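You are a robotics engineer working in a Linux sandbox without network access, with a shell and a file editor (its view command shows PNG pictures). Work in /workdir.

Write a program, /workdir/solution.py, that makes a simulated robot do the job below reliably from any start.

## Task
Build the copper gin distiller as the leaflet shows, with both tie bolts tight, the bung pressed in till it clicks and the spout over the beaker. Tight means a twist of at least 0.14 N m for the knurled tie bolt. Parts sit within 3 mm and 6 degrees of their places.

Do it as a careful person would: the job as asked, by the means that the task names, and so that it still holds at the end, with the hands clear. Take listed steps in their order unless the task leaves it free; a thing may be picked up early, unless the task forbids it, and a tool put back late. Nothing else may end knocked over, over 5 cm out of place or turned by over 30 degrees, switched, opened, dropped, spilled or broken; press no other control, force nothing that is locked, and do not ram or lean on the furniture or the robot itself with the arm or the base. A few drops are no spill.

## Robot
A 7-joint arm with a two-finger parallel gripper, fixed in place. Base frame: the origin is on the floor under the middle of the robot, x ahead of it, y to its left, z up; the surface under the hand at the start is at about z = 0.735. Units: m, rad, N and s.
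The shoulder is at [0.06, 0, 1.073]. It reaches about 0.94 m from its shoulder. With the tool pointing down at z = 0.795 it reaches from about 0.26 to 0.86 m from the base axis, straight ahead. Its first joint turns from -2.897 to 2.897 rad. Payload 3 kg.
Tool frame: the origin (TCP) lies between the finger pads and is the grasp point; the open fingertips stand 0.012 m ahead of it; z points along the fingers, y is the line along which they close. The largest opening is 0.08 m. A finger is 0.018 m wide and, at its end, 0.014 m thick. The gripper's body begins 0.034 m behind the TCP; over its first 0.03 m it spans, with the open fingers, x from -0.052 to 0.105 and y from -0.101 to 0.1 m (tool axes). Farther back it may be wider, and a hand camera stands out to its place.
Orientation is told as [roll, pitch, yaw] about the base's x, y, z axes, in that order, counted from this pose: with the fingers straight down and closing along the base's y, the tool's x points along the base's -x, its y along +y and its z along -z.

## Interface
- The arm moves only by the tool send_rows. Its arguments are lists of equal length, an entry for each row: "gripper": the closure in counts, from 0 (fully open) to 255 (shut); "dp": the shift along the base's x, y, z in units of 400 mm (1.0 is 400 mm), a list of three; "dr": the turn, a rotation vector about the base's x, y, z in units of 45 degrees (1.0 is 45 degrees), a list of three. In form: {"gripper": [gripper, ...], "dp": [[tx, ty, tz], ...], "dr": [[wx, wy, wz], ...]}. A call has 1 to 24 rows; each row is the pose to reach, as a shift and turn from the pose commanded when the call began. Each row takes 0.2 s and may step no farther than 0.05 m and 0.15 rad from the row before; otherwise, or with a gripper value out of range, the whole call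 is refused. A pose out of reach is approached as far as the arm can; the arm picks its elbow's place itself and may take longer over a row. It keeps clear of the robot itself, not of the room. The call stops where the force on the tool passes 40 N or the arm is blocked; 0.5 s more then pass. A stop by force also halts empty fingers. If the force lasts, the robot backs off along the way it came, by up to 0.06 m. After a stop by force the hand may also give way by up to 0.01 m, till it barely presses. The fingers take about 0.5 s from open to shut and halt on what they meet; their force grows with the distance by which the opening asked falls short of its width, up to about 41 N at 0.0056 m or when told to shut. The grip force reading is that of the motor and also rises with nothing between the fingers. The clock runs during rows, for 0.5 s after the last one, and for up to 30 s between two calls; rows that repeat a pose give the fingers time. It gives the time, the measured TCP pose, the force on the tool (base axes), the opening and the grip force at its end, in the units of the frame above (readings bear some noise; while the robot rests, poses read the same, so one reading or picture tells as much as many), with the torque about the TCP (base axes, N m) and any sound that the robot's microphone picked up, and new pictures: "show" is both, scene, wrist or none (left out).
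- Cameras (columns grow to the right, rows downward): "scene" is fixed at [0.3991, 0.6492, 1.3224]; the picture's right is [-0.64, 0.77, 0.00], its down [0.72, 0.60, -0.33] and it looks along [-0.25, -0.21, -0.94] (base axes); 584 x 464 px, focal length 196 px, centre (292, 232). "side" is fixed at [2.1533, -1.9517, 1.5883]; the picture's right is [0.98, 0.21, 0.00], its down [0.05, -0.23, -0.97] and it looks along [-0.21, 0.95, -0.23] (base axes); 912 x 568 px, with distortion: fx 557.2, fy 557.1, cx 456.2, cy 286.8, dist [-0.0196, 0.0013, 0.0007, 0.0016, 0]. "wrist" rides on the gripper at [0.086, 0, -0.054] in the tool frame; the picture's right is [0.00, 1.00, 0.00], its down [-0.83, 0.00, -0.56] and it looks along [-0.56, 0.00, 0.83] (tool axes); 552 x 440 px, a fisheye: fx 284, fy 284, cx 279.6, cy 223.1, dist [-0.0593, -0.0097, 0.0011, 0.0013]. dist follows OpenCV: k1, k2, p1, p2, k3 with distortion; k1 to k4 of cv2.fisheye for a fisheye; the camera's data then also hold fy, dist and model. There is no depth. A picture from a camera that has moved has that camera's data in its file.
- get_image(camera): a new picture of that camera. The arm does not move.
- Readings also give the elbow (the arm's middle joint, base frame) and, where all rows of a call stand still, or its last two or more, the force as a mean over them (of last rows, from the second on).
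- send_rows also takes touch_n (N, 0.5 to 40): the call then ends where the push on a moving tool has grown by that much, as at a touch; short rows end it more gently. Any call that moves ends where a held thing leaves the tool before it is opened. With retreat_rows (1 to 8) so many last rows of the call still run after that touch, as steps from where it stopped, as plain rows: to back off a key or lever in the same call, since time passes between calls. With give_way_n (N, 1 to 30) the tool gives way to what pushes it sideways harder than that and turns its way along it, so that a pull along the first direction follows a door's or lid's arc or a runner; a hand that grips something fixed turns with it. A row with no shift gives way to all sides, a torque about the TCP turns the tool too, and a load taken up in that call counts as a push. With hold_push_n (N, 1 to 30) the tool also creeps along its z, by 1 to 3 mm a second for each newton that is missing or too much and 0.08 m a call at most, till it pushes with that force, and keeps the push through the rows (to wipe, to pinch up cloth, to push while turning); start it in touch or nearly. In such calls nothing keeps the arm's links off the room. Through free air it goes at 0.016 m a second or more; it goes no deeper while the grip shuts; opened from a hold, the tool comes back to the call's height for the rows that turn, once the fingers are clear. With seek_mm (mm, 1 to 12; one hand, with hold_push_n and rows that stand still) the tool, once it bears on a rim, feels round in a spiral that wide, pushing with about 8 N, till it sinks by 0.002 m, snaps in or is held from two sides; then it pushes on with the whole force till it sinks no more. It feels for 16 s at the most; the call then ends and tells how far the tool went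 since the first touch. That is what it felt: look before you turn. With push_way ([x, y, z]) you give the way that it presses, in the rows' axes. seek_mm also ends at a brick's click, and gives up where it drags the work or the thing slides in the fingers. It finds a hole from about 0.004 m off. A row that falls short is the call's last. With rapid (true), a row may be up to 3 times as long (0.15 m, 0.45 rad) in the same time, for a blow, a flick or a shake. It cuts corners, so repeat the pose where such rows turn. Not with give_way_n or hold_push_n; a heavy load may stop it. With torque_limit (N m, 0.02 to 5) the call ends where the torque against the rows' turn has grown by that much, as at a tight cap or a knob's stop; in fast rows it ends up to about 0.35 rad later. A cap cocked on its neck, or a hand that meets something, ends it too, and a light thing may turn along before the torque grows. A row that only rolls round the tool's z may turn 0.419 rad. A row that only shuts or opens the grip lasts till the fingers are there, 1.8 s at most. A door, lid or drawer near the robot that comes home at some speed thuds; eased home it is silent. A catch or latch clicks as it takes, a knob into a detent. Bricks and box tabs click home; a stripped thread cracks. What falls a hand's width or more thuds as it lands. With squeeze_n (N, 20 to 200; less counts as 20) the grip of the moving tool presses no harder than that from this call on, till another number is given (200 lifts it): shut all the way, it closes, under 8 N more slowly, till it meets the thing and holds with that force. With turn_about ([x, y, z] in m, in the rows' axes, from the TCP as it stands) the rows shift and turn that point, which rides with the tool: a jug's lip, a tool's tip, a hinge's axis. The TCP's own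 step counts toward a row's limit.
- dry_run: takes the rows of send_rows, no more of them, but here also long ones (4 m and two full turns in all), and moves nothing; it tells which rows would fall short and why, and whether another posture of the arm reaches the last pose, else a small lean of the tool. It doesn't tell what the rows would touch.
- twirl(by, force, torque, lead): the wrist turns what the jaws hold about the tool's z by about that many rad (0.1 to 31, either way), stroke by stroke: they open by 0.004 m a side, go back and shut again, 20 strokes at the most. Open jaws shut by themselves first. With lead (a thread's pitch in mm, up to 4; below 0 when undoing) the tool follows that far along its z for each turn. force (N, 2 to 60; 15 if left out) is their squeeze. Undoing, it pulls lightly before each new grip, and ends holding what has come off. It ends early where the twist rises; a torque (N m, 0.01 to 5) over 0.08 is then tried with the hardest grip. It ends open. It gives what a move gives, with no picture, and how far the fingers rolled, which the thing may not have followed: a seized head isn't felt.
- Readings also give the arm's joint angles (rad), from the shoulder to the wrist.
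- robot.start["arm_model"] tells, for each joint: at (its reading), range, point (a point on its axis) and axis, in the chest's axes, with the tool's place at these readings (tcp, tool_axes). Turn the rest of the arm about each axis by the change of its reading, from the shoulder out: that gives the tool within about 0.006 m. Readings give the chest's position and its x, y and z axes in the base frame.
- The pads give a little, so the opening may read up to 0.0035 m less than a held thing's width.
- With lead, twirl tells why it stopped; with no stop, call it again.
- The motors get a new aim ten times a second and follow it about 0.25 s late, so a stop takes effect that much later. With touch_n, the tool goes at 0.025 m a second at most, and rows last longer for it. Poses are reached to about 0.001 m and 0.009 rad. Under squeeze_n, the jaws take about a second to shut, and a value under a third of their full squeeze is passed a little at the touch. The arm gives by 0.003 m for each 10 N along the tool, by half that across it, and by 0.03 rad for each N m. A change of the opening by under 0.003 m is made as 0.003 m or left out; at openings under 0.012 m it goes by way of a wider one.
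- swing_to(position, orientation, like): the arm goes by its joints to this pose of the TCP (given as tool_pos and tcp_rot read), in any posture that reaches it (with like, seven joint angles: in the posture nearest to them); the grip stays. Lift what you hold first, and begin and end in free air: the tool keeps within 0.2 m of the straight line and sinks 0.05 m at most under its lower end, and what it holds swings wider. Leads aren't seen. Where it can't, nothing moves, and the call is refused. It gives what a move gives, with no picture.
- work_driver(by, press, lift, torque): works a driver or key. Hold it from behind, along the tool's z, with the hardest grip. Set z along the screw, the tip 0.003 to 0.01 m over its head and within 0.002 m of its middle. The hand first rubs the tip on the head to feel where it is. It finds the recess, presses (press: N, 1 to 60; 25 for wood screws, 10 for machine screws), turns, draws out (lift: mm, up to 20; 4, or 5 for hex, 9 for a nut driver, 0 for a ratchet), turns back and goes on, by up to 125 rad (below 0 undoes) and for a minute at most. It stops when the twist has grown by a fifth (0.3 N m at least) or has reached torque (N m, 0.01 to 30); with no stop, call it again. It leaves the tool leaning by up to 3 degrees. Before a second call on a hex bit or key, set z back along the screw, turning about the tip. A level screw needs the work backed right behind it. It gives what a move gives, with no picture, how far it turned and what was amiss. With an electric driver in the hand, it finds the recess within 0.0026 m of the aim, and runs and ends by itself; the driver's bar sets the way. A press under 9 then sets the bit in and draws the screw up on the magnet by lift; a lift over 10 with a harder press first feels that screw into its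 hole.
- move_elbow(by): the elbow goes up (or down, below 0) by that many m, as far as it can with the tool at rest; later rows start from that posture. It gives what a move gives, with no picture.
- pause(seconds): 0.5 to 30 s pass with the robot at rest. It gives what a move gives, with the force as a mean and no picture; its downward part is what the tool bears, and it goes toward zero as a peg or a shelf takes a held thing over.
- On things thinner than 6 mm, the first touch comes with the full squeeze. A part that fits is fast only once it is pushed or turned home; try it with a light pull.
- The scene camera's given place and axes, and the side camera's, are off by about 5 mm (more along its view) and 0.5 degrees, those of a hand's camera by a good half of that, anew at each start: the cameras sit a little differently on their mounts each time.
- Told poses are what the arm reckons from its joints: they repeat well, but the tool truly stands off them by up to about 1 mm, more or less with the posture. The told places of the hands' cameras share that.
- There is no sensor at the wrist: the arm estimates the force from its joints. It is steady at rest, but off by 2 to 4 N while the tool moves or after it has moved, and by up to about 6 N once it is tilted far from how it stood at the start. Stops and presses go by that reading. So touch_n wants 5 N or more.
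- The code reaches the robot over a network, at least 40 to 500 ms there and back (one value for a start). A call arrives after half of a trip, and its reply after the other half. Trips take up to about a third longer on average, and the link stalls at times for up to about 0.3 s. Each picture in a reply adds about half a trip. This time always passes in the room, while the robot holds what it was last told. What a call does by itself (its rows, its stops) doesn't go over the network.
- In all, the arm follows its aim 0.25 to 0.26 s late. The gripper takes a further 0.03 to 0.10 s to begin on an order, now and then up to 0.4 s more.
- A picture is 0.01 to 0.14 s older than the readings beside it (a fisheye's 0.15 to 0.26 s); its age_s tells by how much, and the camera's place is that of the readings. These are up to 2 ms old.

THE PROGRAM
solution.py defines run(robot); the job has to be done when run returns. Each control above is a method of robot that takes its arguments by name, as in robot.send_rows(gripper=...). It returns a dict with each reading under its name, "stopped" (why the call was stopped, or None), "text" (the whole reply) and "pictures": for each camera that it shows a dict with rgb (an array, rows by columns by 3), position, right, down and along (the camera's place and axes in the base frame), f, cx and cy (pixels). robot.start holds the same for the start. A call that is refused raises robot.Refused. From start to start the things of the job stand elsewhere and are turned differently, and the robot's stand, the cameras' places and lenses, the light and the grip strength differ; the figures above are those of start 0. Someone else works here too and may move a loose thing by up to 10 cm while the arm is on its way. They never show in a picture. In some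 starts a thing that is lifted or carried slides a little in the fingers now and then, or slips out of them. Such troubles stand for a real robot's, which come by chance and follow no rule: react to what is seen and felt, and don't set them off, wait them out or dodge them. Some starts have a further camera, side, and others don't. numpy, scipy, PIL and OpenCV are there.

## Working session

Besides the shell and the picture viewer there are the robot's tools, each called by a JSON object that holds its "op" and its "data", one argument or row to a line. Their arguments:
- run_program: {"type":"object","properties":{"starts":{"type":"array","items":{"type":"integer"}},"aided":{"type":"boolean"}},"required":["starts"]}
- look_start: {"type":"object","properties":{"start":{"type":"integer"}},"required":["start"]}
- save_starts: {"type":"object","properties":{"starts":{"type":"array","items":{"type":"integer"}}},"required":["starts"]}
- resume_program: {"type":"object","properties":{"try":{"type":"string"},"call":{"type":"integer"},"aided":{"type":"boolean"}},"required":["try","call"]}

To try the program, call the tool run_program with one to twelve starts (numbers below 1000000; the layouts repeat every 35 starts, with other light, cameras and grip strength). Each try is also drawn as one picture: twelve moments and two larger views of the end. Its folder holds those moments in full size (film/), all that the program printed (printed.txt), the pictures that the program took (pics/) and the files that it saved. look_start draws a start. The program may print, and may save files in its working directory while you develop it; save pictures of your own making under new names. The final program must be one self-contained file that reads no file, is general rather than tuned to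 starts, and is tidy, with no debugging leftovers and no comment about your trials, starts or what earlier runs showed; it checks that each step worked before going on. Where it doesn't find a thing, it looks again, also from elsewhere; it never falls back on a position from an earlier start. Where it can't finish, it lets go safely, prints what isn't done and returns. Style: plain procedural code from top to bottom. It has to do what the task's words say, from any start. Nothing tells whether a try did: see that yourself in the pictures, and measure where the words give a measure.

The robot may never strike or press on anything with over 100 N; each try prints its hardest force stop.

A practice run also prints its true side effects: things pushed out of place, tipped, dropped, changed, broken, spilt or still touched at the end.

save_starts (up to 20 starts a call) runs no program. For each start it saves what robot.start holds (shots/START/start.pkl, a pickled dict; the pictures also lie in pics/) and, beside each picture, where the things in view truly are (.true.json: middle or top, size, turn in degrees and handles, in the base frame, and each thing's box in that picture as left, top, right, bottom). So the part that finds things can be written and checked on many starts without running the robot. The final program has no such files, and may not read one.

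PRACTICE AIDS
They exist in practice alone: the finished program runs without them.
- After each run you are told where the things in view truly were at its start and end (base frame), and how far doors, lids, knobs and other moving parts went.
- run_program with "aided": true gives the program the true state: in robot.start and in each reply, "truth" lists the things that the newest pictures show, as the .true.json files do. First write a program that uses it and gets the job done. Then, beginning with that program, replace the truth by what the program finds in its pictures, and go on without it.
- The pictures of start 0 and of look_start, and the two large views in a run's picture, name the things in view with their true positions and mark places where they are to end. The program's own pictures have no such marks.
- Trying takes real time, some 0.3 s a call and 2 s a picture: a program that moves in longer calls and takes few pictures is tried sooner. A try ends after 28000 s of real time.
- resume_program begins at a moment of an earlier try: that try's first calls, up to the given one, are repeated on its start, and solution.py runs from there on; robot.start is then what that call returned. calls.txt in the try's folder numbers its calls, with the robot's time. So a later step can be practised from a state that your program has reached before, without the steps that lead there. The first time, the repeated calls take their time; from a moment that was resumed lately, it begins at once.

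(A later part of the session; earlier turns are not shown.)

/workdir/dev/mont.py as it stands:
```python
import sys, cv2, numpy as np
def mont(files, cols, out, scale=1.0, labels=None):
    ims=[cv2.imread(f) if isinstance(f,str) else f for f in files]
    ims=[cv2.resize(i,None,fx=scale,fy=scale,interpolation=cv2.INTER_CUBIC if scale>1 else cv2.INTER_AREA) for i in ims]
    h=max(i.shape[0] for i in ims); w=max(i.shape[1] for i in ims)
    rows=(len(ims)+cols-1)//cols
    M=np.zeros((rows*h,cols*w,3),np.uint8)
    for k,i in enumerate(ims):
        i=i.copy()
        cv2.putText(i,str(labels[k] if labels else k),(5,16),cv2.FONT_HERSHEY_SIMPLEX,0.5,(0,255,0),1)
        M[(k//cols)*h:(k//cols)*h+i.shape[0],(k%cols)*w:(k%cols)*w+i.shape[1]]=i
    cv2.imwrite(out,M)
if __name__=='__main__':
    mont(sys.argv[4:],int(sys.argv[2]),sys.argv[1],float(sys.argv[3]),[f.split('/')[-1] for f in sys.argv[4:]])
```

View /workdir/dev/m1.png

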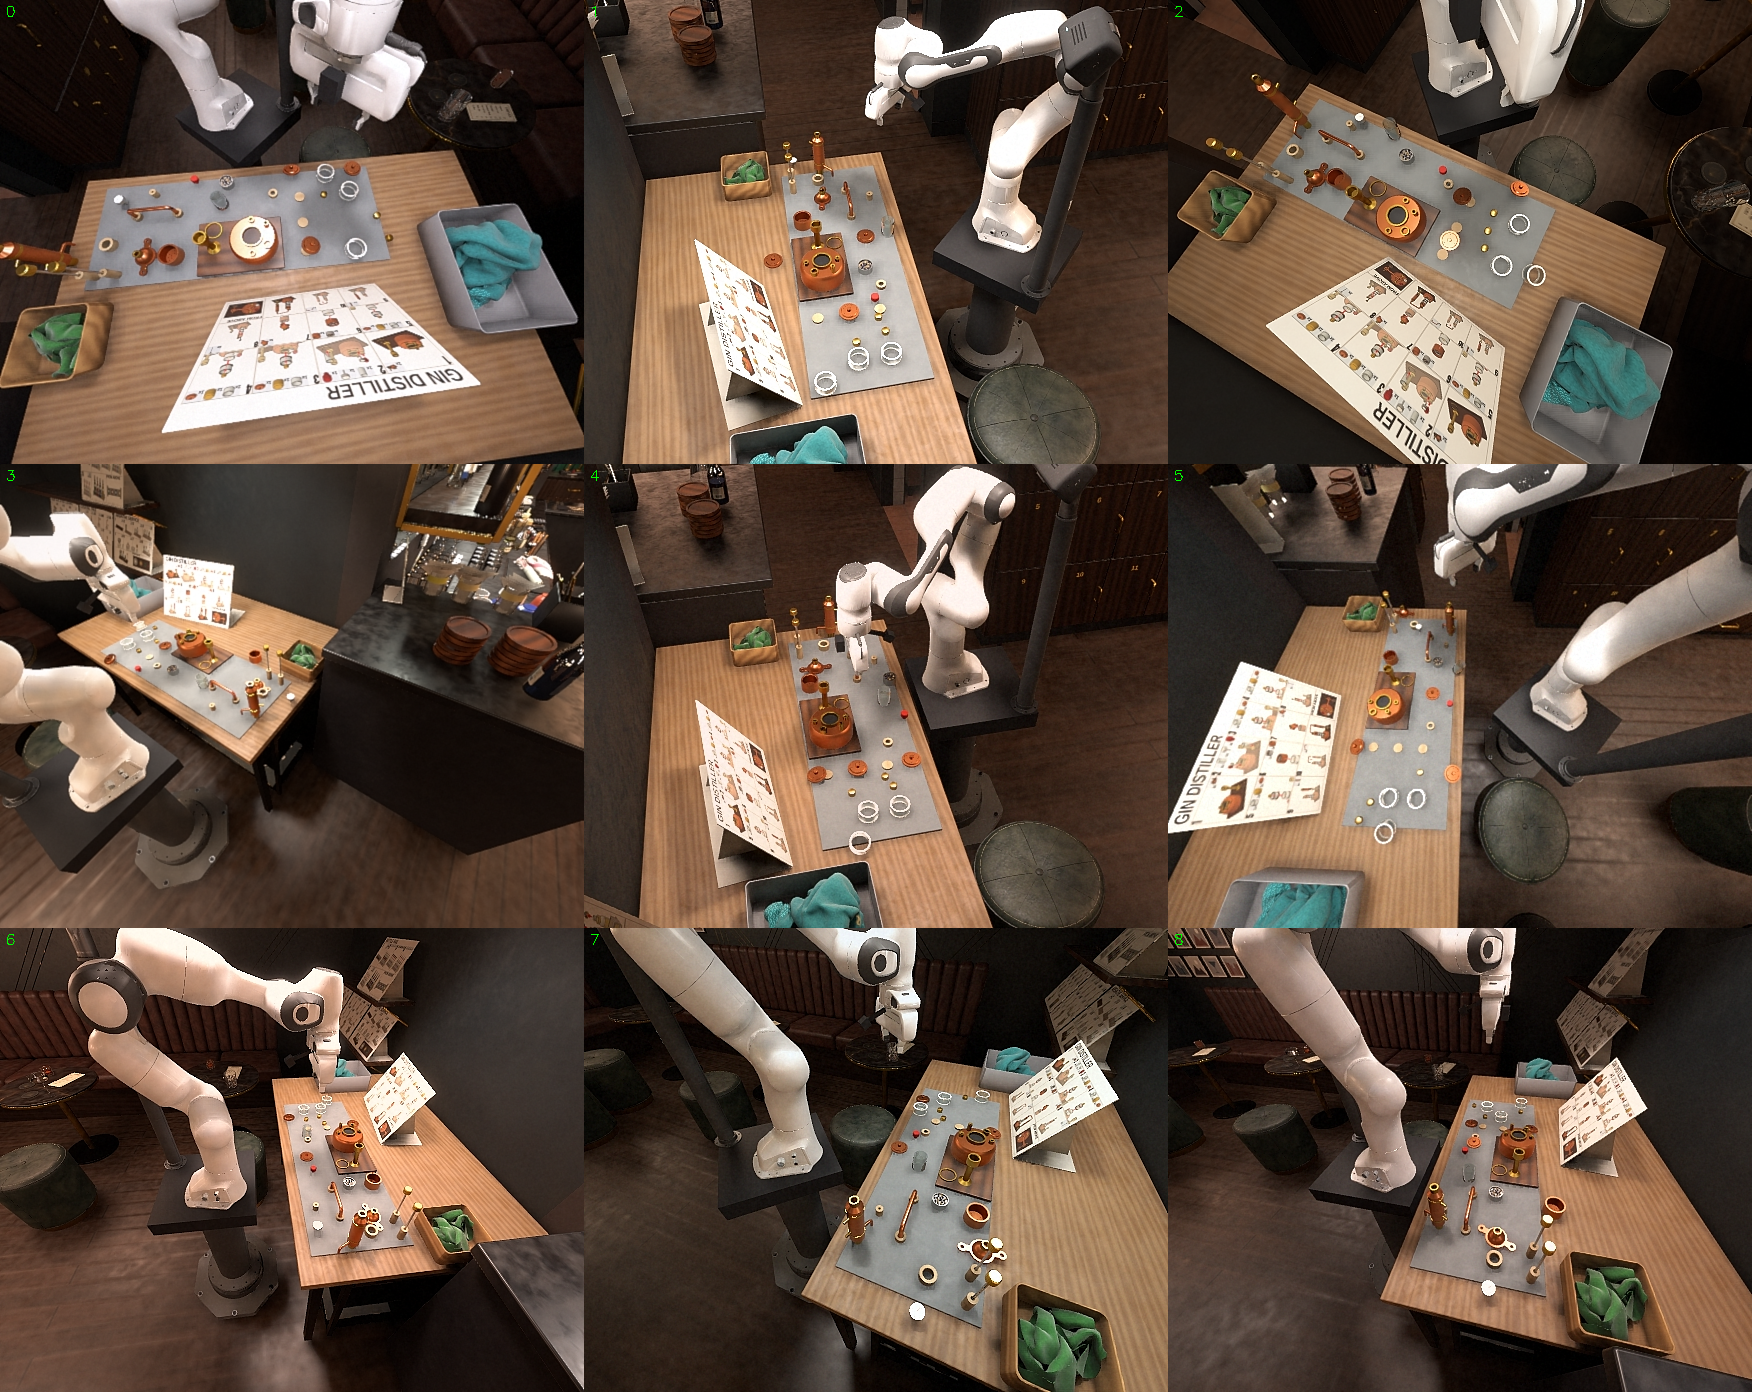

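View /workdir/dev/m2.png

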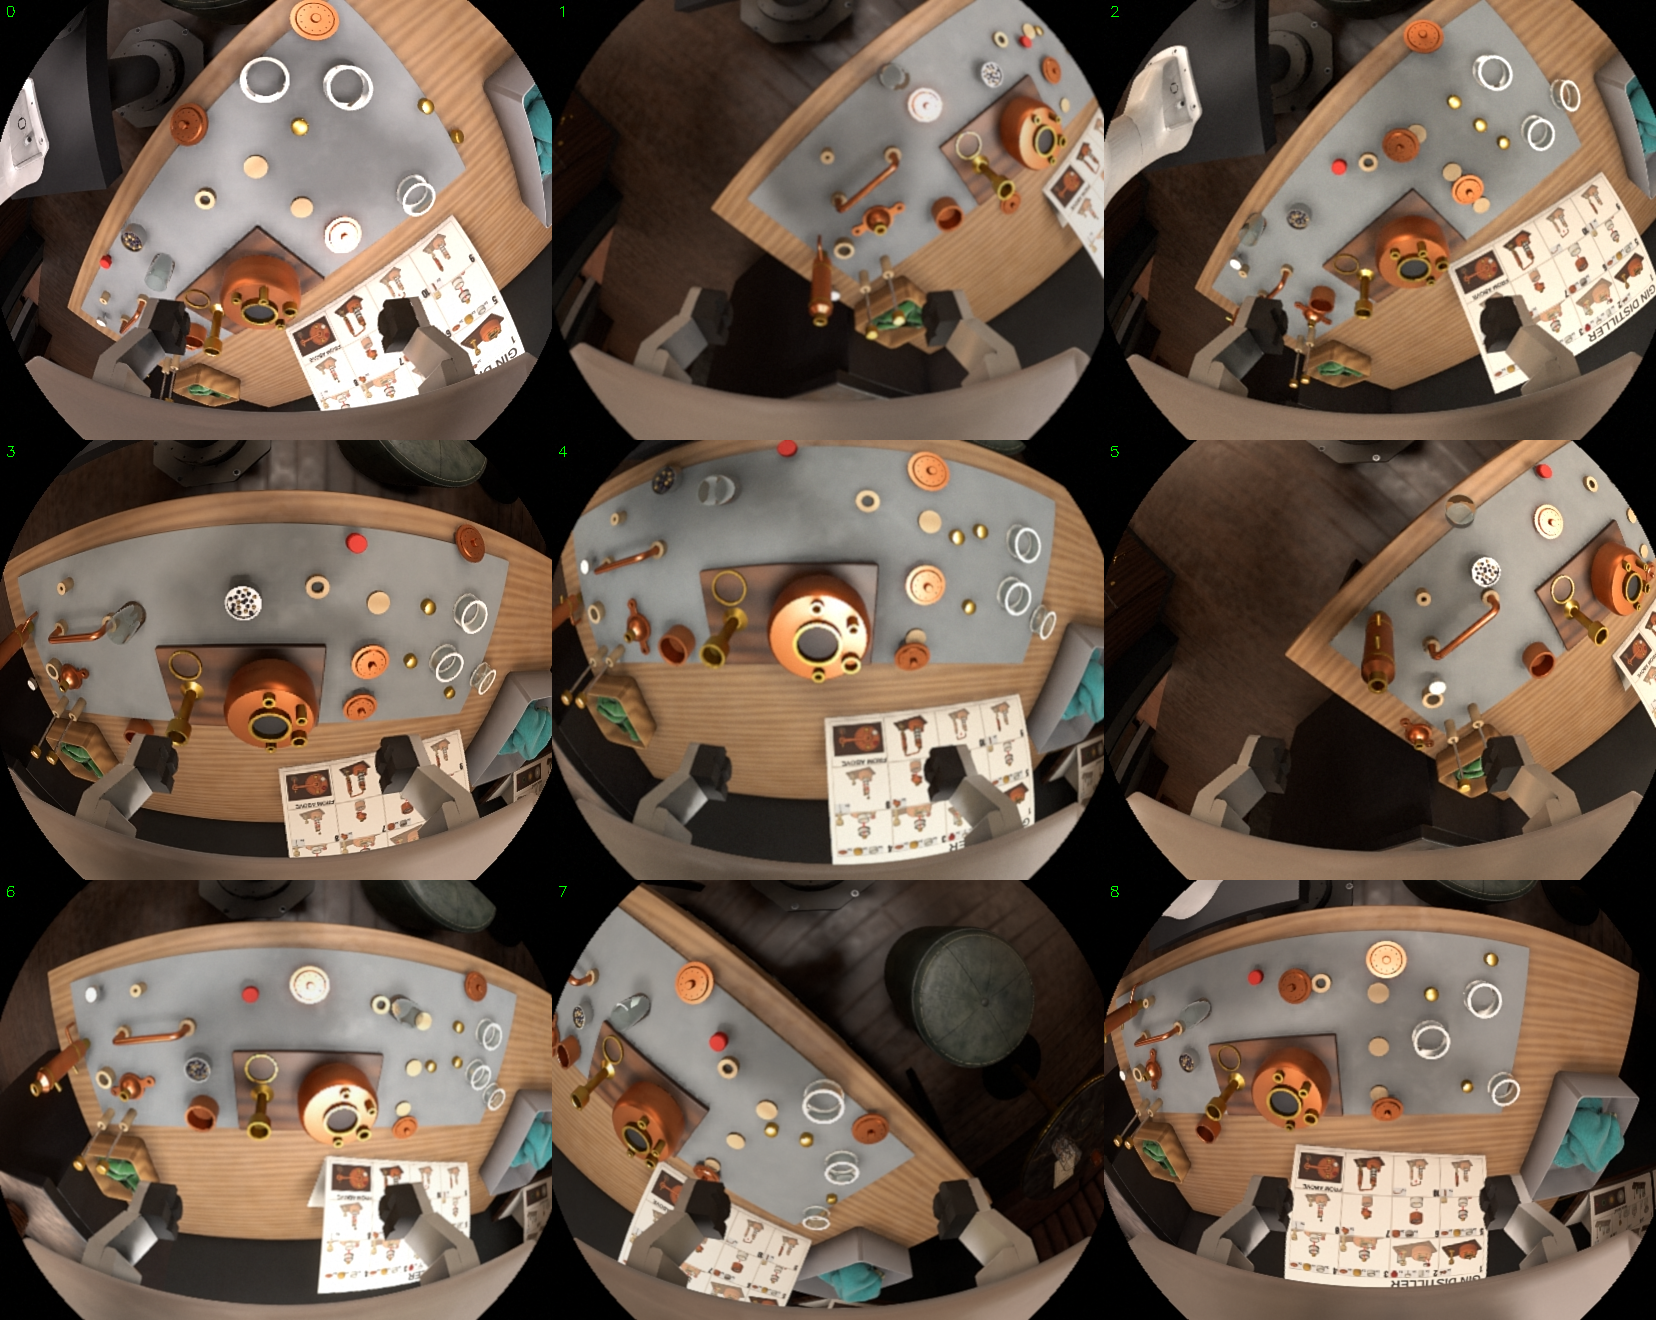

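```bash
cd /workdir; python3 - <<'E'
import pickle,json,glob
for i in range(8):
    seen={}
    for f in sorted(glob.glob(f'/workdir/shots/{i}/pics/*.true.json')):
        j=json.load(open(f))
        for t in j['things']:
            seen[(t['name'],tuple(t.get('centre',[])))]=t
    print('--',i)
    for k,t in sorted(seen.items()):
        print({a:b for a,b in t.items() if a not in('box',)}.values())
E
```

```text
-- 0
dict_values(['botanical basket', [0.25, 0.255, 0.757], [0.044, 0.044, 0.026], -133.0, 0, [0.744, 0.77]])
dict_values(['botanical chamber', [0.521, 0.307, 0.764], [0.058, 0.058, 0.04], 53.0, 0, [0.744, 0.784]])
dict_values(['bubble cap', [0.036, 0.699, 0.752], [0.022, 0.022, 0.016], 97.0, 0, [0.744, 0.759]])
dict_values(['bubble cap', [0.073, 0.767, 0.747], [0.022, 0.022, 0.016], 97.0, 27, [0.733, 0.761]])
dict_values(['bubble cap', [0.08, 0.525, 0.752], [0.022, 0.022, 0.016], -45.0, 0, [0.744, 0.759]])
dict_values(['bubble plate', [-0.064, 0.542, 0.756], [0.058, 0.058, 0.024], 139.0, 0, [0.744, 0.767]])
dict_values(['bubble plate', [0.071, 0.381, 0.753], [0.058, 0.058, 0.024], -17.0, 20, [0.729, 0.778]])
dict_values(['bubble plate', [0.243, 0.597, 0.762], [0.058, 0.058, 0.024], -120.0, 17, [0.739, 0.784]])
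dict_values(['condenser', [0.716, 0.073, 0.822], [0.038, 0.091, 0.174], -38.0, 0, [0.735, 0.909]])
dict_values(['dial thermometer', [0.508, 0.052, 0.762], [0.03, 0.03, 0.036], 135.0, 0, [0.744, 0.78]])
dict_values(['distiller head', [0.575, 0.242, 0.766], [0.058, 0.113, 0.044], -45.0, 0, [0.744, 0.788]])
dict_values(['receiving beaker', [0.314, 0.293, 0.771], [0.042, 0.042, 0.055], -44.0, 0, [0.744, 0.799]])
dict_values(['sight glass', [0.017, 0.484, 0.758], [0.055, 0.055, 0.028], 54.0, 0, [0.744, 0.772]])
dict_values(['sight glass', [0.023, 0.582, 0.758], [0.055, 0.055, 0.028], -45.0, 0, [0.744, 0.772]])
dict_values(['sight glass', [0.171, 0.704, 0.758], [0.055, 0.055, 0.028], -53.0, 0, [0.744, 0.772]])
dict_values(['swan neck pipe', [0.469, 0.165, 0.773], [0.138, 0.012, 0.058], -45.0, 0, [0.744, 0.802]])
-- 1
dict_values(['botanical basket', [0.292, 0.405, 0.757], [0.044, 0.044, 0.026], -133.0, 0, [0.744, 0.77]])
dict_values(['botanical chamber', [0.568, 0.363, 0.764], [0.058, 0.058, 0.04], -45.0, 0, [0.744, 0.784]])
dict_values(['bubble cap', [0.115, 0.561, 0.752], [0.022, 0.022, 0.016], -45.0, 0, [0.744, 0.759]])
dict_values(['bubble cap', [0.159, 0.531, 0.752], [0.022, 0.022, 0.016], 93.0, 0, [0.744, 0.759]])
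dict_values(['bubble cap', [0.161, 0.636, 0.752], [0.022, 0.022, 0.016], -15.0, 0, [0.744, 0.759]])
dict_values(['bubble plate', [0.236, 0.568, 0.763], [0.058, 0.058, 0.024], -45.0, 0, [0.751, 0.774]])
dict_values(['bubble plate', [0.369, 0.293, 0.756], [0.058, 0.058, 0.024], 64.0, 0, [0.744, 0.767]])
dict_values(['bubble plate', [0.551, 0.532, 0.747], [0.058, 0.058, 0.024], -125.0, 0, [0.735, 0.758]])
dict_values(['condenser', [0.669, 0.124, 0.831], [0.038, 0.091, 0.174], -85.0, 0, [0.744, 0.917]])
dict_values(['dial thermometer', [0.784, 0.148, 0.753], [0.03, 0.03, 0.036], 105.0, 0, [0.735, 0.771]])
dict_values(['distiller head', [0.59, 0.23, 0.766], [0.058, 0.113, 0.044], -145.0, 0, [0.744, 0.788]])
dict_values(['receiving beaker', [0.325, 0.232, 0.771], [0.042, 0.042, 0.055], 43.0, 0, [0.744, 0.799]])
dict_values(['sight glass', [0.059, 0.617, 0.758], [0.055, 0.055, 0.028], -45.0, 0, [0.744, 0.772]])
dict_values(['sight glass', [0.122, 0.681, 0.758], [0.055, 0.055, 0.028], -45.0, 0, [0.744, 0.772]])
dict_values(['sight glass', [0.151, 0.79, 0.758], [0.055, 0.055, 0.028], 115.0, 0, [0.744, 0.772]])
dict_values(['swan neck pipe', [0.504, 0.2, 0.773], [0.138, 0.012, 0.058], -45.0, 0, [0.744, 0.802]])
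-- 2
dict_values(['botanical basket', [0.281, 0.267, 0.757], [0.044, 0.044, 0.026], -90.0, 0, [0.744, 0.77]])
dict_values(['botanical chamber', [0.499, 0.28, 0.764], [0.058, 0.058, 0.04], 68.0, 0, [0.744, 0.784]])
dict_values(['bubble cap', [0.08, 0.525, 0.752], [0.022, 0.022, 0.016], -45.0, 0, [0.744, 0.759]])
dict_values(['bubble cap', [0.115, 0.571, 0.752], [0.022, 0.022, 0.016], 14.0, 0, [0.744, 0.759]])
dict_values(['bubble cap', [0.141, 0.617, 0.752], [0.022, 0.022, 0.016], 47.0, 0, [0.744, 0.759]])
dict_values(['bubble plate', [-0.024, 0.475, 0.753], [0.058, 0.058, 0.024], -75.0, 20, [0.729, 0.778]])
dict_values(['bubble plate', [0.155, 0.444, 0.76], [0.058, 0.058, 0.024], -45.0, 12, [0.741, 0.778]])
dict_values(['bubble plate', [0.232, 0.564, 0.757], [0.058, 0.058, 0.024], -54.0, 4, [0.743, 0.771]])
dict_values(['condenser', [0.576, 0.054, 0.831], [0.038, 0.091, 0.174], 148.0, 0, [0.744, 0.917]])
dict_values(['dial thermometer', [0.387, 0.101, 0.762], [0.03, 0.03, 0.036], -36.0, 0, [0.744, 0.78]])
dict_values(['distiller head', [0.575, 0.243, 0.766], [0.058, 0.113, 0.044], -45.0, 0, [0.744, 0.788]])
dict_values(['receiving beaker', [0.3, 0.17, 0.771], [0.042, 0.042, 0.055], 168.0, 0, [0.744, 0.799]])
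dict_values(['sight glass', [0.023, 0.582, 0.758], [0.055, 0.055, 0.028], -45.0, 0, [0.744, 0.772]])
dict_values(['sight glass', [0.034, 0.731, 0.755], [0.055, 0.055, 0.028], 117.0, 14, [0.733, 0.777]])
dict_values(['sight glass', [0.113, 0.679, 0.758], [0.055, 0.055, 0.028], 10.0, 0, [0.744, 0.772]])
dict_values(['swan neck pipe', [0.469, 0.165, 0.773], [0.138, 0.012, 0.058], -45.0, 0, [0.744, 0.802]])
-- 3
dict_values(['botanical basket', [0.424, 0.209, 0.757], [0.044, 0.044, 0.026], -10.0, 0, [0.744, 0.77]])
dict_values(['botanical chamber', [0.69, -0.029, 0.755], [0.058, 0.058, 0.04], 97.0, 0, [0.735, 0.775]])
dict_values(['bubble cap', [0.428, 0.465, 0.752], [0.022, 0.022, 0.016], -90.0, 0, [0.744, 0.759]])
dict_values(['bubble cap', [0.521, 0.457, 0.752], [0.022, 0.022, 0.016], -35.0, 0, [0.744, 0.759]])
dict_values(['bubble cap', [0.591, 0.566, 0.752], [0.022, 0.022, 0.016], -149.0, 0, [0.744, 0.759]])
dict_values(['bubble plate', [0.318, 0.526, 0.753], [0.058, 0.058, 0.024], 37.0, 19, [0.729, 0.777]])
dict_values(['bubble plate', [0.518, 0.385, 0.763], [0.058, 0.058, 0.024], -90.0, 0, [0.751, 0.774]])
dict_values(['bubble plate', [0.608, 0.385, 0.763], [0.058, 0.058, 0.024], -90.0, 0, [0.751, 0.774]])
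dict_values(['condenser', [0.43, -0.228, 0.831], [0.038, 0.091, 0.174], -150.0, 0, [0.744, 0.917]])
dict_values(['dial thermometer', [0.568, -0.304, 0.753], [0.03, 0.03, 0.036], 60.0, 0, [0.735, 0.771]])
dict_values(['distiller head', [0.554, -0.153, 0.766], [0.058, 0.113, 0.044], -169.0, 0, [0.744, 0.788]])
dict_values(['receiving beaker', [0.44, 0.041, 0.771], [0.042, 0.042, 0.055], -84.0, 0, [0.744, 0.799]])
dict_values(['sight glass', [0.428, 0.545, 0.758], [0.055, 0.055, 0.028], -90.0, 0, [0.744, 0.772]])
dict_values(['sight glass', [0.52, 0.525, 0.758], [0.055, 0.055, 0.028], -176.0, 0, [0.744, 0.772]])
dict_values(['sight glass', [0.556, 0.638, 0.756], [0.055, 0.055, 0.028], -122.0, 17, [0.732, 0.78]])
dict_values(['swan neck pipe', [0.448, -0.065, 0.773], [0.138, 0.012, 0.058], -90.0, 0, [0.744, 0.802]])
-- 4
dict_values(['botanical basket', [0.242, -0.022, 0.757], [0.044, 0.044, 0.026], 115.0, 0, [0.744, 0.77]])
dict_values(['botanical chamber', [0.508, -0.045, 0.764], [0.058, 0.058, 0.04], -90.0, 0, [0.744, 0.784]])
dict_values(['bubble cap', [0.328, 0.415, 0.752], [0.022, 0.022, 0.016], -90.0, 0, [0.744, 0.759]])
dict_values(['bubble cap', [0.344, 0.377, 0.752], [0.022, 0.022, 0.016], 160.0, 0, [0.744, 0.759]])
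dict_values(['bubble cap', [0.449, 0.415, 0.752], [0.022, 0.022, 0.016], -111.0, 0, [0.744, 0.759]])
dict_values(['bubble plate', [0.254, 0.33, 0.756], [0.058, 0.058, 0.024], 14.0, 0, [0.744, 0.767]])
dict_values(['bubble plate', [0.418, 0.335, 0.763], [0.058, 0.058, 0.024], -90.0, 0, [0.751, 0.774]])
dict_values(['bubble plate', [0.539, 0.333, 0.76], [0.058, 0.058, 0.024], 22.0, 12, [0.74, 0.779]])
dict_values(['condenser', [0.409, -0.32, 0.822], [0.038, 0.091, 0.174], 69.0, 0, [0.735, 0.909]])
dict_values(['dial thermometer', [0.333, -0.222, 0.762], [0.03, 0.03, 0.036], -20.0, 0, [0.744, 0.78]])
dict_values(['distiller head', [0.478, -0.135, 0.766], [0.058, 0.113, 0.044], -90.0, 0, [0.744, 0.788]])
dict_values(['receiving beaker', [0.281, 0.068, 0.771], [0.042, 0.042, 0.055], -158.0, 0, [0.744, 0.799]])
dict_values(['sight glass', [0.328, 0.495, 0.758], [0.055, 0.055, 0.028], -90.0, 0, [0.744, 0.772]])
dict_values(['sight glass', [0.418, 0.495, 0.758], [0.055, 0.055, 0.028], -90.0, 0, [0.744, 0.772]])
dict_values(['sight glass', [0.458, 0.587, 0.756], [0.055, 0.055, 0.028], -33.0, 17, [0.732, 0.781]])
dict_values(['swan neck pipe', [0.348, -0.115, 0.773], [0.138, 0.012, 0.058], -90.0, 0, [0.744, 0.802]])
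-- 5
dict_values(['botanical basket', [0.485, 0.226, 0.757], [0.044, 0.044, 0.026], 50.0, 0, [0.744, 0.77]])
dict_values(['botanical chamber', [0.639, 0.363, 0.764], [0.058, 0.058, 0.04], -45.0, 0, [0.744, 0.784]])
dict_values(['bubble cap', [0.186, 0.561, 0.752], [0.022, 0.022, 0.016], -45.0, 0, [0.744, 0.759]])
dict_values(['bubble cap', [0.207, 0.789, 0.752], [0.022, 0.022, 0.016], 112.0, 0, [0.744, 0.759]])
dict_values(['bubble cap', [0.225, 0.735, 0.752], [0.022, 0.022, 0.016], 36.0, 0, [0.744, 0.759]])
dict_values(['bubble plate', [0.107, 0.481, 0.752], [0.058, 0.058, 0.024], 12.0, 17, [0.729, 0.775]])
dict_values(['bubble plate', [0.389, 0.337, 0.756], [0.058, 0.058, 0.024], 148.0, 0, [0.744, 0.767]])
dict_values(['bubble plate', [0.414, 0.675, 0.752], [0.058, 0.058, 0.024], -146.0, 17, [0.731, 0.774]])
dict_values(['condenser', [0.584, 0.073, 0.831], [0.038, 0.091, 0.174], 93.0, 0, [0.744, 0.917]])
dict_values(['dial thermometer', [0.686, 0.17, 0.762], [0.03, 0.03, 0.036], 6.0, 0, [0.744, 0.78]])
dict_values(['distiller head', [0.843, 0.151, 0.757], [0.058, 0.113, 0.044], -50.0, 0, [0.735, 0.779]])
dict_values(['receiving beaker', [0.4, 0.182, 0.767], [0.042, 0.042, 0.055], -93.0, 19, [0.732, 0.803]])
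dict_values(['sight glass', [0.125, 0.742, 0.757], [0.055, 0.055, 0.028], -174.0, 18, [0.731, 0.782]])
dict_values(['sight glass', [0.13, 0.617, 0.758], [0.055, 0.055, 0.028], -45.0, 0, [0.744, 0.772]])
dict_values(['sight glass', [0.193, 0.681, 0.758], [0.055, 0.055, 0.028], -45.0, 0, [0.744, 0.772]])
dict_values(['swan neck pipe', [0.575, 0.2, 0.773], [0.138, 0.012, 0.058], -45.0, 0, [0.744, 0.802]])
-- 6
dict_values(['botanical basket', [0.518, -0.04, 0.757], [0.044, 0.044, 0.026], -90.0, 0, [0.744, 0.77]])
dict_values(['botanical chamber', [0.608, -0.045, 0.764], [0.058, 0.058, 0.04], -90.0, 0, [0.744, 0.784]])
dict_values(['bubble cap', [0.428, 0.415, 0.752], [0.022, 0.022, 0.016], -90.0, 0, [0.744, 0.759]])
dict_values(['bubble cap', [0.499, 0.433, 0.752], [0.022, 0.022, 0.016], -68.0, 0, [0.744, 0.759]])
dict_values(['bubble cap', [0.512, 0.371, 0.752], [0.022, 0.022, 0.016], -128.0, 0, [0.744, 0.759]])
dict_values(['bubble plate', [0.343, 0.442, 0.756], [0.058, 0.058, 0.024], 164.0, 0, [0.744, 0.767]])
dict_values(['bubble plate', [0.385, 0.138, 0.756], [0.058, 0.058, 0.024], 33.0, 0, [0.744, 0.767]])
dict_values(['bubble plate', [0.654, 0.352, 0.756], [0.058, 0.058, 0.024], -10.0, 0, [0.744, 0.767]])
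dict_values(['condenser', [0.448, -0.286, 0.831], [0.038, 0.091, 0.174], -67.0, 0, [0.744, 0.917]])
dict_values(['dial thermometer', [0.361, -0.217, 0.762], [0.03, 0.03, 0.036], 106.0, 0, [0.744, 0.78]])
dict_values(['distiller head', [0.557, -0.189, 0.766], [0.058, 0.113, 0.044], 13.0, 0, [0.744, 0.788]])
dict_values(['receiving beaker', [0.409, 0.285, 0.771], [0.042, 0.042, 0.055], 77.0, 0, [0.744, 0.799]])
dict_values(['sight glass', [0.428, 0.495, 0.758], [0.055, 0.055, 0.028], -90.0, 0, [0.744, 0.772]])
dict_values(['sight glass', [0.518, 0.495, 0.758], [0.055, 0.055, 0.028], -90.0, 0, [0.744, 0.772]])
dict_values(['sight glass', [0.569, 0.575, 0.758], [0.055, 0.055, 0.028], 59.0, 0, [0.744, 0.772]])
dict_values(['swan neck pipe', [0.448, -0.115, 0.773], [0.138, 0.012, 0.058], -90.0, 0, [0.744, 0.802]])
-- 7
dict_values(['botanical basket', [0.373, -0.359, 0.757], [0.044, 0.044, 0.026], -135.0, 0, [0.744, 0.77]])
dict_values(['botanical chamber', [0.432, -0.438, 0.764], [0.058, 0.058, 0.04], 137.0, 0, [0.744, 0.784]])
dict_values(['bubble cap', [0.612, -0.028, 0.752], [0.022, 0.022, 0.016], -43.0, 0, [0.744, 0.759]])
dict_values(['bubble cap', [0.631, 0.026, 0.752], [0.022, 0.022, 0.016], -135.0, 0, [0.744, 0.759]])
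dict_values(['bubble cap', [0.789, 0.066, 0.752], [0.022, 0.022, 0.016], -105.0, 0, [0.744, 0.759]])
dict_values(['bubble plate', [0.375, -0.11, 0.756], [0.058, 0.058, 0.024], 22.0, 0, [0.744, 0.767]])
dict_values(['bubble plate', [0.61, 0.125, 0.756], [0.058, 0.058, 0.024], -103.0, 0, [0.744, 0.767]])
dict_values(['bubble plate', [0.727, -0.178, 0.76], [0.058, 0.058, 0.024], -132.0, 12, [0.742, 0.777]])
dict_values(['condenser', [0.136, -0.366, 0.831], [0.038, 0.091, 0.174], 115.0, 0, [0.744, 0.917]])
dict_values(['dial thermometer', [0.179, -0.569, 0.753], [0.03, 0.03, 0.036], 171.0, 0, [0.735, 0.771]])
dict_values(['distiller head', [0.39, -0.517, 0.766], [0.058, 0.113, 0.044], 53.0, 0, [0.744, 0.788]])
dict_values(['receiving beaker', [0.392, -0.213, 0.771], [0.042, 0.042, 0.055], 133.0, 0, [0.744, 0.799]])
dict_values(['sight glass', [0.554, 0.054, 0.758], [0.055, 0.055, 0.028], 121.0, 0, [0.744, 0.772]])
dict_values(['sight glass', [0.688, 0.083, 0.758], [0.055, 0.055, 0.028], -135.0, 0, [0.744, 0.772]])
dict_values(['sight glass', [0.851, 0.033, 0.758], [0.055, 0.055, 0.028], 139.0, 0, [0.744, 0.772]])
dict_values(['swan neck pipe', [0.271, -0.363, 0.773], [0.138, 0.012, 0.058], -135.0, 0, [0.744, 0.802]])
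```

{"op": "save_starts", "data": {
  "starts": [20,21,22,23,24,25,26,27,28,29,30,31,32,33,34]
}}

```text
shots/20: start.pkl, pics/000_scene.true.json, pics/000_wrist.true.json, pics/000_side.true.json
shots/21: start.pkl, pics/000_scene.true.json, pics/000_wrist.true.json, pics/000_side.true.json
shots/22: start.pkl, pics/000_scene.true.json, pics/000_wrist.true.json, pics/000_side.true.json
shots/23: start.pkl, pics/000_scene.true.json, pics/000_wrist.true.json, pics/000_side.true.json
shots/24: start.pkl, pics/000_scene.true.json, pics/000_wrist.true.json, pics/000_side.true.json
shots/25: start.pkl, pics/000_scene.true.json, pics/000_wrist.true.json, pics/000_side.true.json
shots/26: start.pkl, pics/000_scene.true.json, pics/000_wrist.true.json, pics/000_side.true.json
shots/27: start.pkl, pics/000_scene.true.json, pics/000_wrist.true.json, pics/000_side.true.json
shots/28: start.pkl, pics/000_scene.true.json, pics/000_wrist.true.json, pics/000_side.true.json
shots/29: start.pkl, pics/000_scene.true.json, pics/000_wrist.true.json, pics/000_side.true.json
shots/30: start.pkl, pics/000_scene.true.json, pics/000_wrist.true.json, pics/000_side.true.json
shots/31: start.pkl, pics/000_scene.true.json, pics/000_wrist.true.json, pics/000_side.true.json
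shots/32: start.pkl, pics/000_scene.true.json, pics/000_wrist.true.json, pics/000_side.true.json
shots/33: start.pkl, pics/000_scene.true.json, pics/000_wrist.true.json, pics/000_side.true.json
shots/34: start.pkl, pics/000_scene.true.json, pics/000_wrist.true.json, pics/000_side.true.json
```

```bash
cd /workdir; cat > dev/cam.py <<'E'
import numpy as np, pickle, json, cv2
def axes(p): return np.array([p['right'],p['down'],p['along']],float)
def project(p,X):
    X=np.asarray(X,float); c=(X-np.array(p['position']))@axes(p).T
    if p.get('model')=='fisheye':
        r=np.hypot(c[...,0],c[...,1])+1e-12; th=np.arctan2(r,c[...,2]); k=p['dist']; t2=th*th
        d=th*(1+t2*(k[0]+t2*(k[1]+t2*(k[2]+t2*k[3]))))/r
        return np.stack([p['cx']+p['f']*d*c[...,0],p['cy']+p['fy']*d*c[...,1]],-1)
    return np.stack([p['cx']+p['f']*c[...,0]/c[...,2],p['cy']+p.get('fy',p['f'])*c[...,1]/c[...,2]],-1)
def ray(p,uv):
    uv=np.asarray(uv,float)
    x=(uv[...,0]-p['cx'])/p['f']; y=(uv[...,1]-p['cy'])/p.get('fy',p['f'])
    if p.get('model')=='fisheye':
        d=np.hypot(x,y)+1e-12; k=p['dist']; th=d.copy()
        for _ in range(20):
            t2=th*th; th=d/(1+t2*(k[0]+t2*(k[1]+t2*(k[2]+t2*k[3]))))
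        c=np.stack([np.sin(th)*x/d,np.sin(th)*y/d,np.cos(th)],-1)
    else:
        c=np.stack([x,y,np.ones_like(x)],-1); c/=np.linalg.norm(c,axis=-1,keepdims=True)
    return c@axes(p)
def onz(p,uv,z):
    d=ray(p,uv); o=np.array(p['position']); return o+d*((z-o[2])/d[...,2])[...,None]
def tri(obs):
    A=np.zeros((3,3)); b=np.zeros(3)
    for p,uv in obs:
        d=ray(p,uv); M=np.eye(3)-np.outer(d,d); A+=M; b+=M@np.array(p['position'])
    return np.linalg.solve(A,b)
def start(i): return pickle.load(open(f'/workdir/shots/{i}/start.pkl','rb'))
def load(f):
    p=json.load(open(f[:-4]+'.json')); p['rgb']=cv2.imread(f)[...,::-1].copy(); return p
def ortho(p,x0,x1,y0,y1,z,res=0.001):
    xs=np.arange(x1,x0,-res); ys=np.arange(y1,y0,-res)
    X=np.stack(list(np.meshgrid(xs,ys,indexing='ij'))+[np.full((len(xs),len(ys)),z)],-1)
    uv=project(p,X).astype(np.float32)
    return cv2.remap(p['rgb'],uv[...,0],uv[...,1],cv2.INTER_CUBIC)
E
cd dev; python3 - <<'E'
from cam import *
d=start(4); s=d['pictures']['scene']; w=d['pictures']['wrist']
# leaflet corners (bottom right, bottom left)
print(tri([(s,(758-584,770-464)),(w,(825-552,719-440))]))
print(tri([(s,(792-584,865-464)),(w,(1021-552,695-440))]))
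print(tri([(s,(695-584,700-464)),(w,(833-552,863-440))]))
print(tri([(s,(712-584,800-464)),(w,(1035-552,840-440))]))
from mont import mont
mont(['../shots/4/pics/000_scene.png','../shots/4/pics/000_wrist.png'],2,'m1.png',1.7)
E
```

```text
[0.72375326 0.2064167  0.68167655]
[0.64294286 0.6172134  0.74483632]
[0.83917934 0.20794625 0.98395607]
[0.7876713  0.60874668 1.04535367]
```

View /workdir/dev/m1.png

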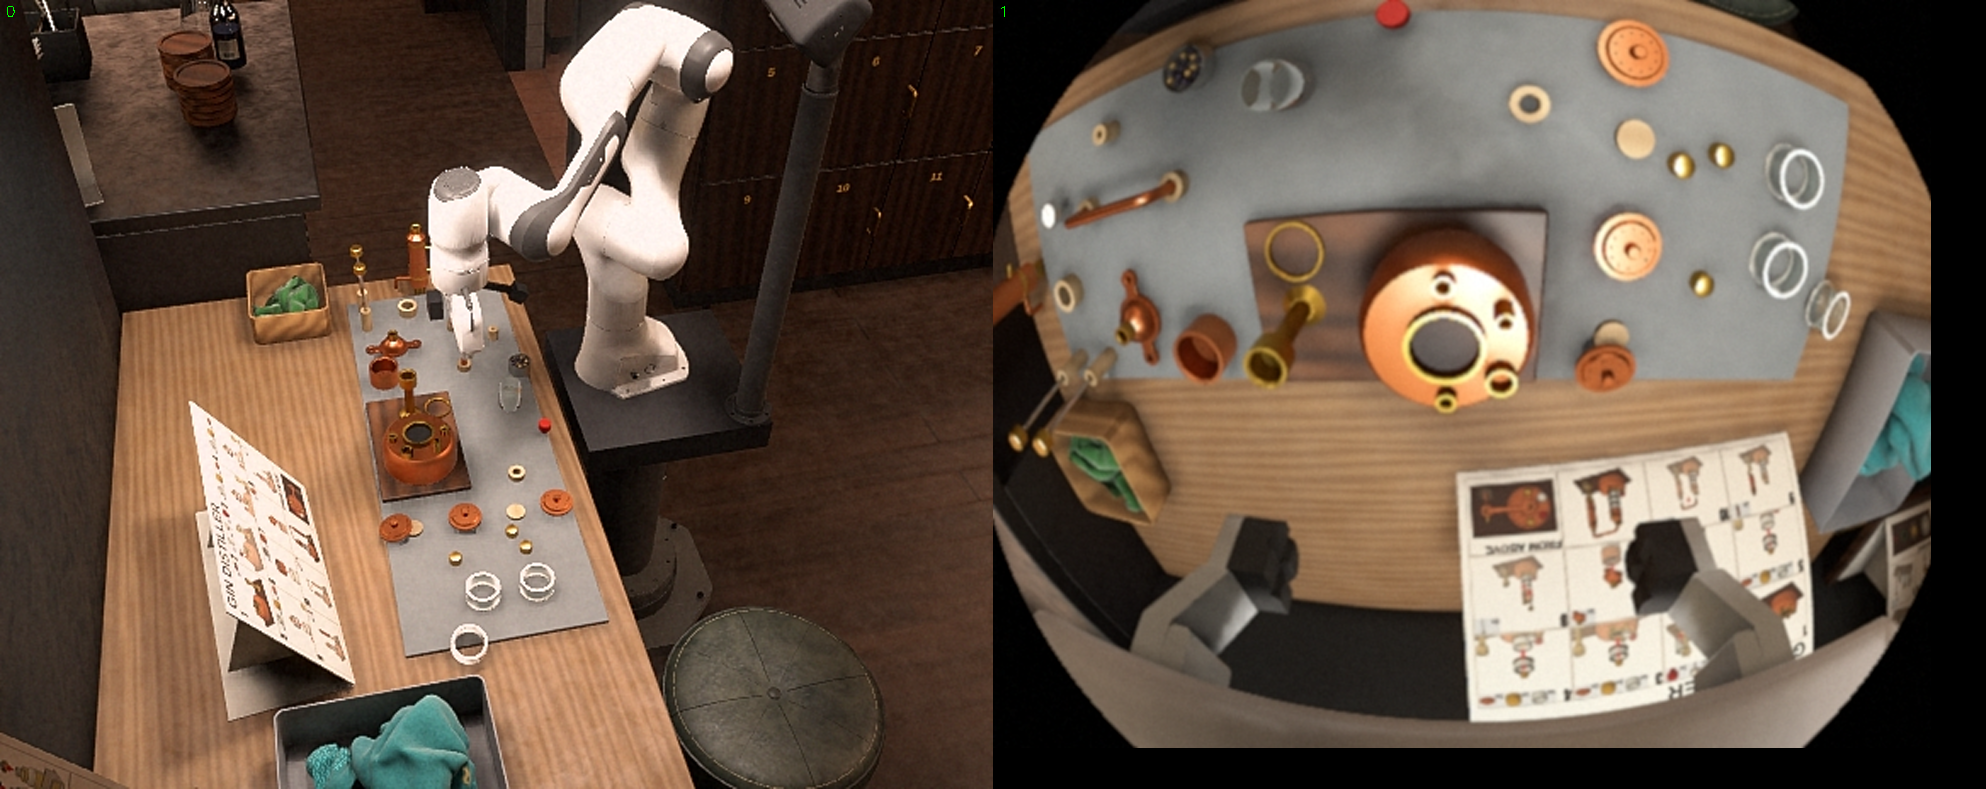

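```bash
cd /workdir/dev; python3 - <<'E'
from cam import *
d=start(4); s=d['pictures']['scene']; w=d['pictures']['wrist']
A=np.array
print(tri([(s,A((303,478))/1.7),(w,A((1457-993,473))/1.7)]))
print(tri([(s,A((354,684))/1.7),(w,A((1787-993,432))/1.7)]))
for z in (0.735,0.9,0.95,1.0): print(z,onz(s,A([(303,478),(354,684),(190,402),(222,612)])/1.7,z).round(3).tolist())
E
```

```text
[0.68573695 0.19228711 0.74415524]
[0.64411858 0.61647662 0.73842661]
0.735 [[0.686, 0.184, 0.735], [0.642, 0.616, 0.735], [0.885, -0.054, 0.735], [0.835, 0.444, 0.735]]
0.9 [[0.677, 0.333, 0.9], [0.637, 0.717, 0.9], [0.853, 0.122, 0.9], [0.809, 0.564, 0.9]]
0.95 [[0.674, 0.378, 0.95], [0.636, 0.747, 0.95], [0.843, 0.175, 0.95], [0.801, 0.601, 0.95]]
1.0 [[0.671, 0.424, 1.0], [0.635, 0.778, 1.0], [0.834, 0.229, 1.0], [0.793, 0.637, 1.0]]
```

```bash
cd /workdir/dev; cat > lib0.py <<'E'
import numpy as np, cv2, pickle, time
from scipy.spatial.transform import Rotation as Rot
R0=np.diag([-1.,1,-1])
S={}
def rpy2R(a): return Rot.from_euler('xyz',a).as_matrix()@R0
def R2rpy(R): return Rot.from_matrix(R@R0).as_euler('xyz')
def note(r):
    S['r']=r; S['p']=np.array(r['tool_pos']); S['R']=rpy2R(r['tcp_rot']); return r
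def init(robot):
    S['robot']=robot; note(robot.start); S['cp']=S['p'].copy(); S['cR']=S['R'].copy(); S['g']=0
def goto(p=None,R=None,g=None,step=0.045,show=None,hold=0,**kw):
    robot=S['robot']
    p=S['cp'] if p is None else np.array(p,float); R=S['cR'] if R is None else R
    g=S['g'] if g is None else g
    while True:
        dp=p-S['cp']; dr=Rot.from_matrix(R@S['cR'].T).as_rotvec()
        n=max(1,int(np.ceil(max(np.linalg.norm(dp)/step,np.linalg.norm(dr)/0.14))))
        m=min(n,24-hold); fr=[(i+1)/n for i in range(m)]
        if m==n: fr+=[1.0]*hold
        a=dict(kw)
        if show and m==n: a['show']=show
        r=note(robot.send_rows(gripper=[int(g)]*len(fr),dp=[(dp*f/0.4).tolist() for f in fr],dr=[(dr*f/(np.pi/4)).tolist() for f in fr],**a))
        S['g']=g
        if r['stopped']:
            S['cp']=S['p'].copy(); S['cR']=S['R'].copy(); return r
        S['cp']=S['cp']+dp*fr[-1]; S['cR']=Rot.from_rotvec(dr*fr[-1]).as_matrix()@S['cR']
        if m==n: return r
CAMP=np.array([0.086,0,-0.054])
def camto(c,R,**kw): return goto(np.array(c)-R@CAMP,R,**kw)
E
cat > ex1.py <<'E'
def run(robot):
    init(robot)
    o=np.array([0.686,0.19,0.74]); u=np.array([-0.042,0.426,0]); v=np.array([0.149,0.015,0.25])
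    n=np.cross(u,v); n/=np.linalg.norm(n); n*=np.sign(n[2])
    R=rpy2R([0,-0.43,0.1])
    r=camto(o+0.5*u+0.6*v+0.3*n,R,show='both',hold=2); print(r['text'])
    for j,b in enumerate((0.85,0.55,0.3)):
        for a in ((0.875,0.625,0.375,0.125) if j%2==0 else (0.125,0.375,0.625,0.875)):
            r=camto(o+a*u+b*v+0.15*n,R,show='wrist',hold=2); print(r['tool_pos'],S['cp'],r['stopped'])
    goto([0.45,0.2,1.05],rpy2R([0,0,0]))
    R=rpy2R([0,0.45,0])
    for c in [(0.45,0.45),(0.45,0.3),(0.45,0.15),(0.45,0.0),(0.45,-0.15),(0.3,-0.15),(0.3,0),(0.3,0.15),(0.3,0.3),(0.3,0.45)]:
        r=camto([c[0],c[1],1.07],R,show='wrist',hold=2); print(r['tool_pos'],S['cp'],r['stopped'])
    print(r['text'])
E
cat lib0.py ex1.py > ../solution.py
```

```text
(no output)
```

{"op": "run_program", "data": {
  "starts": [4],
  "aided": true
}}

```text
start 4: the program ran to its end; ended at 49 s after 24 calls; force stops 0; side effects: none; picture: runs/004_start4/film.png
truly, at the start (base frame, m): bubble plate middle [0.539, 0.333, 0.76], turned 22.0 degrees; bubble cap middle [0.344, 0.377, 0.752], turned 160.0 degrees; sight glass middle [0.458, 0.587, 0.756], turned -33.0 degrees; bubble plate middle [0.418, 0.335, 0.763], turned -90.0 degrees; bubble cap middle [0.449, 0.415, 0.752], turned -111.0 degrees; sight glass middle [0.418, 0.495, 0.758], turned -90.0 degrees; bubble plate middle [0.254, 0.33, 0.756], turned 14.0 degrees; bubble cap middle [0.328, 0.415, 0.752], turned -90.0 degrees; sight glass middle [0.328, 0.495, 0.758], turned -90.0 degrees; botanical chamber middle [0.508, -0.045, 0.764], turned -90.0 degrees; botanical basket middle [0.242, -0.022, 0.757], turned 115.0 degrees; distiller head middle [0.478, -0.135, 0.766], turned -90.0 degrees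; condenser middle [0.409, -0.32, 0.822], turned 69.0 degrees; swan neck pipe middle [0.348, -0.115, 0.773], turned -90.0 degrees; dial thermometer middle [0.333, -0.222, 0.762], turned -20.0 degrees; receiving beaker middle [0.281, 0.068, 0.771], turned -158.0 degrees
truly, at the end (base frame, m): bubble plate middle [0.539, 0.333, 0.76], turned 22.0 degrees; bubble cap middle [0.344, 0.377, 0.752], turned 160.0 degrees; sight glass middle [0.458, 0.587, 0.756], turned -33.0 degrees; bubble plate middle [0.418, 0.335, 0.763], turned -90.0 degrees; bubble cap middle [0.449, 0.415, 0.752], turned -111.0 degrees; sight glass middle [0.418, 0.495, 0.758], turned -90.0 degrees; bubble plate middle [0.254, 0.33, 0.756], turned 14.0 degrees; bubble cap middle [0.328, 0.415, 0.752], turned -90.0 degrees; sight glass middle [0.328, 0.495, 0.758], turned -90.0 degrees; botanical chamber middle [0.508, -0.045, 0.764], turned -90.0 degrees; botanical basket middle [0.242, -0.022, 0.757], turned 115.0 degrees; distiller head middle [0.478, -0.135, 0.766], turned -90.0 degrees; condenser middle [0.409, -0.32, 0.822], turned 69.0 degrees; swan neck pipe middle [0.348, -0.115, 0.773], turned -90.0 degrees; dial thermometer middle [0.333, -0.222, 0.762], turned -20.0 degrees; receiving beaker middle [0.281, 0.068, 0.771], turned -158.0 degrees
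t: 2.5
tool_pos: [0.5979, 0.3976, 1.0308]
tcp_rot: [-0.002, -0.429, 0.098]
ft_force: [1.7, 1.7, -1.9]
mean force: [1.39, 2.27, -2.31]
torque: [-0.34, 0.1, -0.04]
finger_gap: 0.08
finger_force: 0.0
joint angles: [0.572, 0.255, 0.096, 1.955, -0.447, 0.611, 0.89]
elbow: [0.189, 0.093, 1.358]
joints allow a turn about the tool's z of: [1.222, -4.712]
chest position: [-0.0001, -0.0, 1.073]
chest axes: [[1.0, 0.0, 0.0], [0.0, 1.0, 0.0], [0.0, 0.0, 1.0]]
[0.7276, 0.5502, 1.0174] [0.74801993 0.57292589 1.01634753] None
[0.7378, 0.4434, 1.018] [0.75851993 0.46642589 1.01634753] None
[0.7489, 0.3372, 1.0177] [0.76901993 0.35992589 1.01634753] None
[0.7586, 0.2302, 1.0178] [0.77951993 0.25342589 1.01634753] None
[0.714, 0.2258, 0.9425] [0.73481993 0.24892589 0.94134753] None
[0.7035, 0.3327, 0.9427] [0.72431993 0.35542589 0.94134753] None
[0.693, 0.439, 0.9429] [0.71381993 0.46192589 0.94134753] None
[0.6826, 0.5457, 0.9424] [0.70331993 0.56842589 0.94134753] None
[0.6452, 0.5416, 0.8803] [0.66606993 0.56467589 0.87884753] None
[0.6556, 0.4353, 0.8804] [0.67656993 0.45817589 0.87884753] None
[0.6664, 0.3284, 0.8805] [0.68706993 0.35167589 0.87884753] None
[0.6768, 0.222, 0.8805] [0.69756993 0.24517589 0.87884753] None
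[0.4829, 0.4271, 0.985] [0.50395031 0.45       0.98396882] None
[0.4829, 0.2767, 0.9855] [0.50395031 0.3        0.98396882] None
[0.4837, 0.1266, 0.9854] [0.50395031 0.15       0.98396882] None
[0.4836, -0.0232, 0.9852] [0.50395031 0.         0.98396882] None
[0.4837, -0.1732, 0.9855] [ 0.50395031 -0.15        0.98396882] None
[0.3336, -0.1732, 0.9856] [ 0.35395031 -0.15        0.98396882] None
[0.3333, -0.0228, 0.9851] [0.35395031 0.         0.98396882] None
[0.3331, 0.127, 0.9853] [0.35395031 0.15       0.98396882] None
[0.3335, 0.2772, 0.9853] [0.35395031 0.3        0.98396882] None
[0.3336, 0.4275, 0.9855] [0.35395031 0.45       0.98396882] None
t: 49.0
tool_pos: [0.3336, 0.4275, 0.9855]
tcp_rot: [0.002, 0.449, 0.003]
ft_force: [0.6, 0.6, 0.3]
mean force: [1.24, 1.3, 0.08]
torque: [-0.24, -0.15, 0.09]
finger_gap: 0.08
finger_force: 0.1
joint angles: [0.407, 0.157, 0.494, 2.103, 0.295, 1.199, 0.754]
elbow: [0.1559, 0.0841, 1.3739]
joints allow a turn about the tool's z of: [1.222, -5.236]
chest position: [-0.0001, -0.0, 1.073]
chest axes: [[1.0, 0.0, 0.0], [0.0, 1.0, 0.0], [0.0, 0.0, 1.0]]
```

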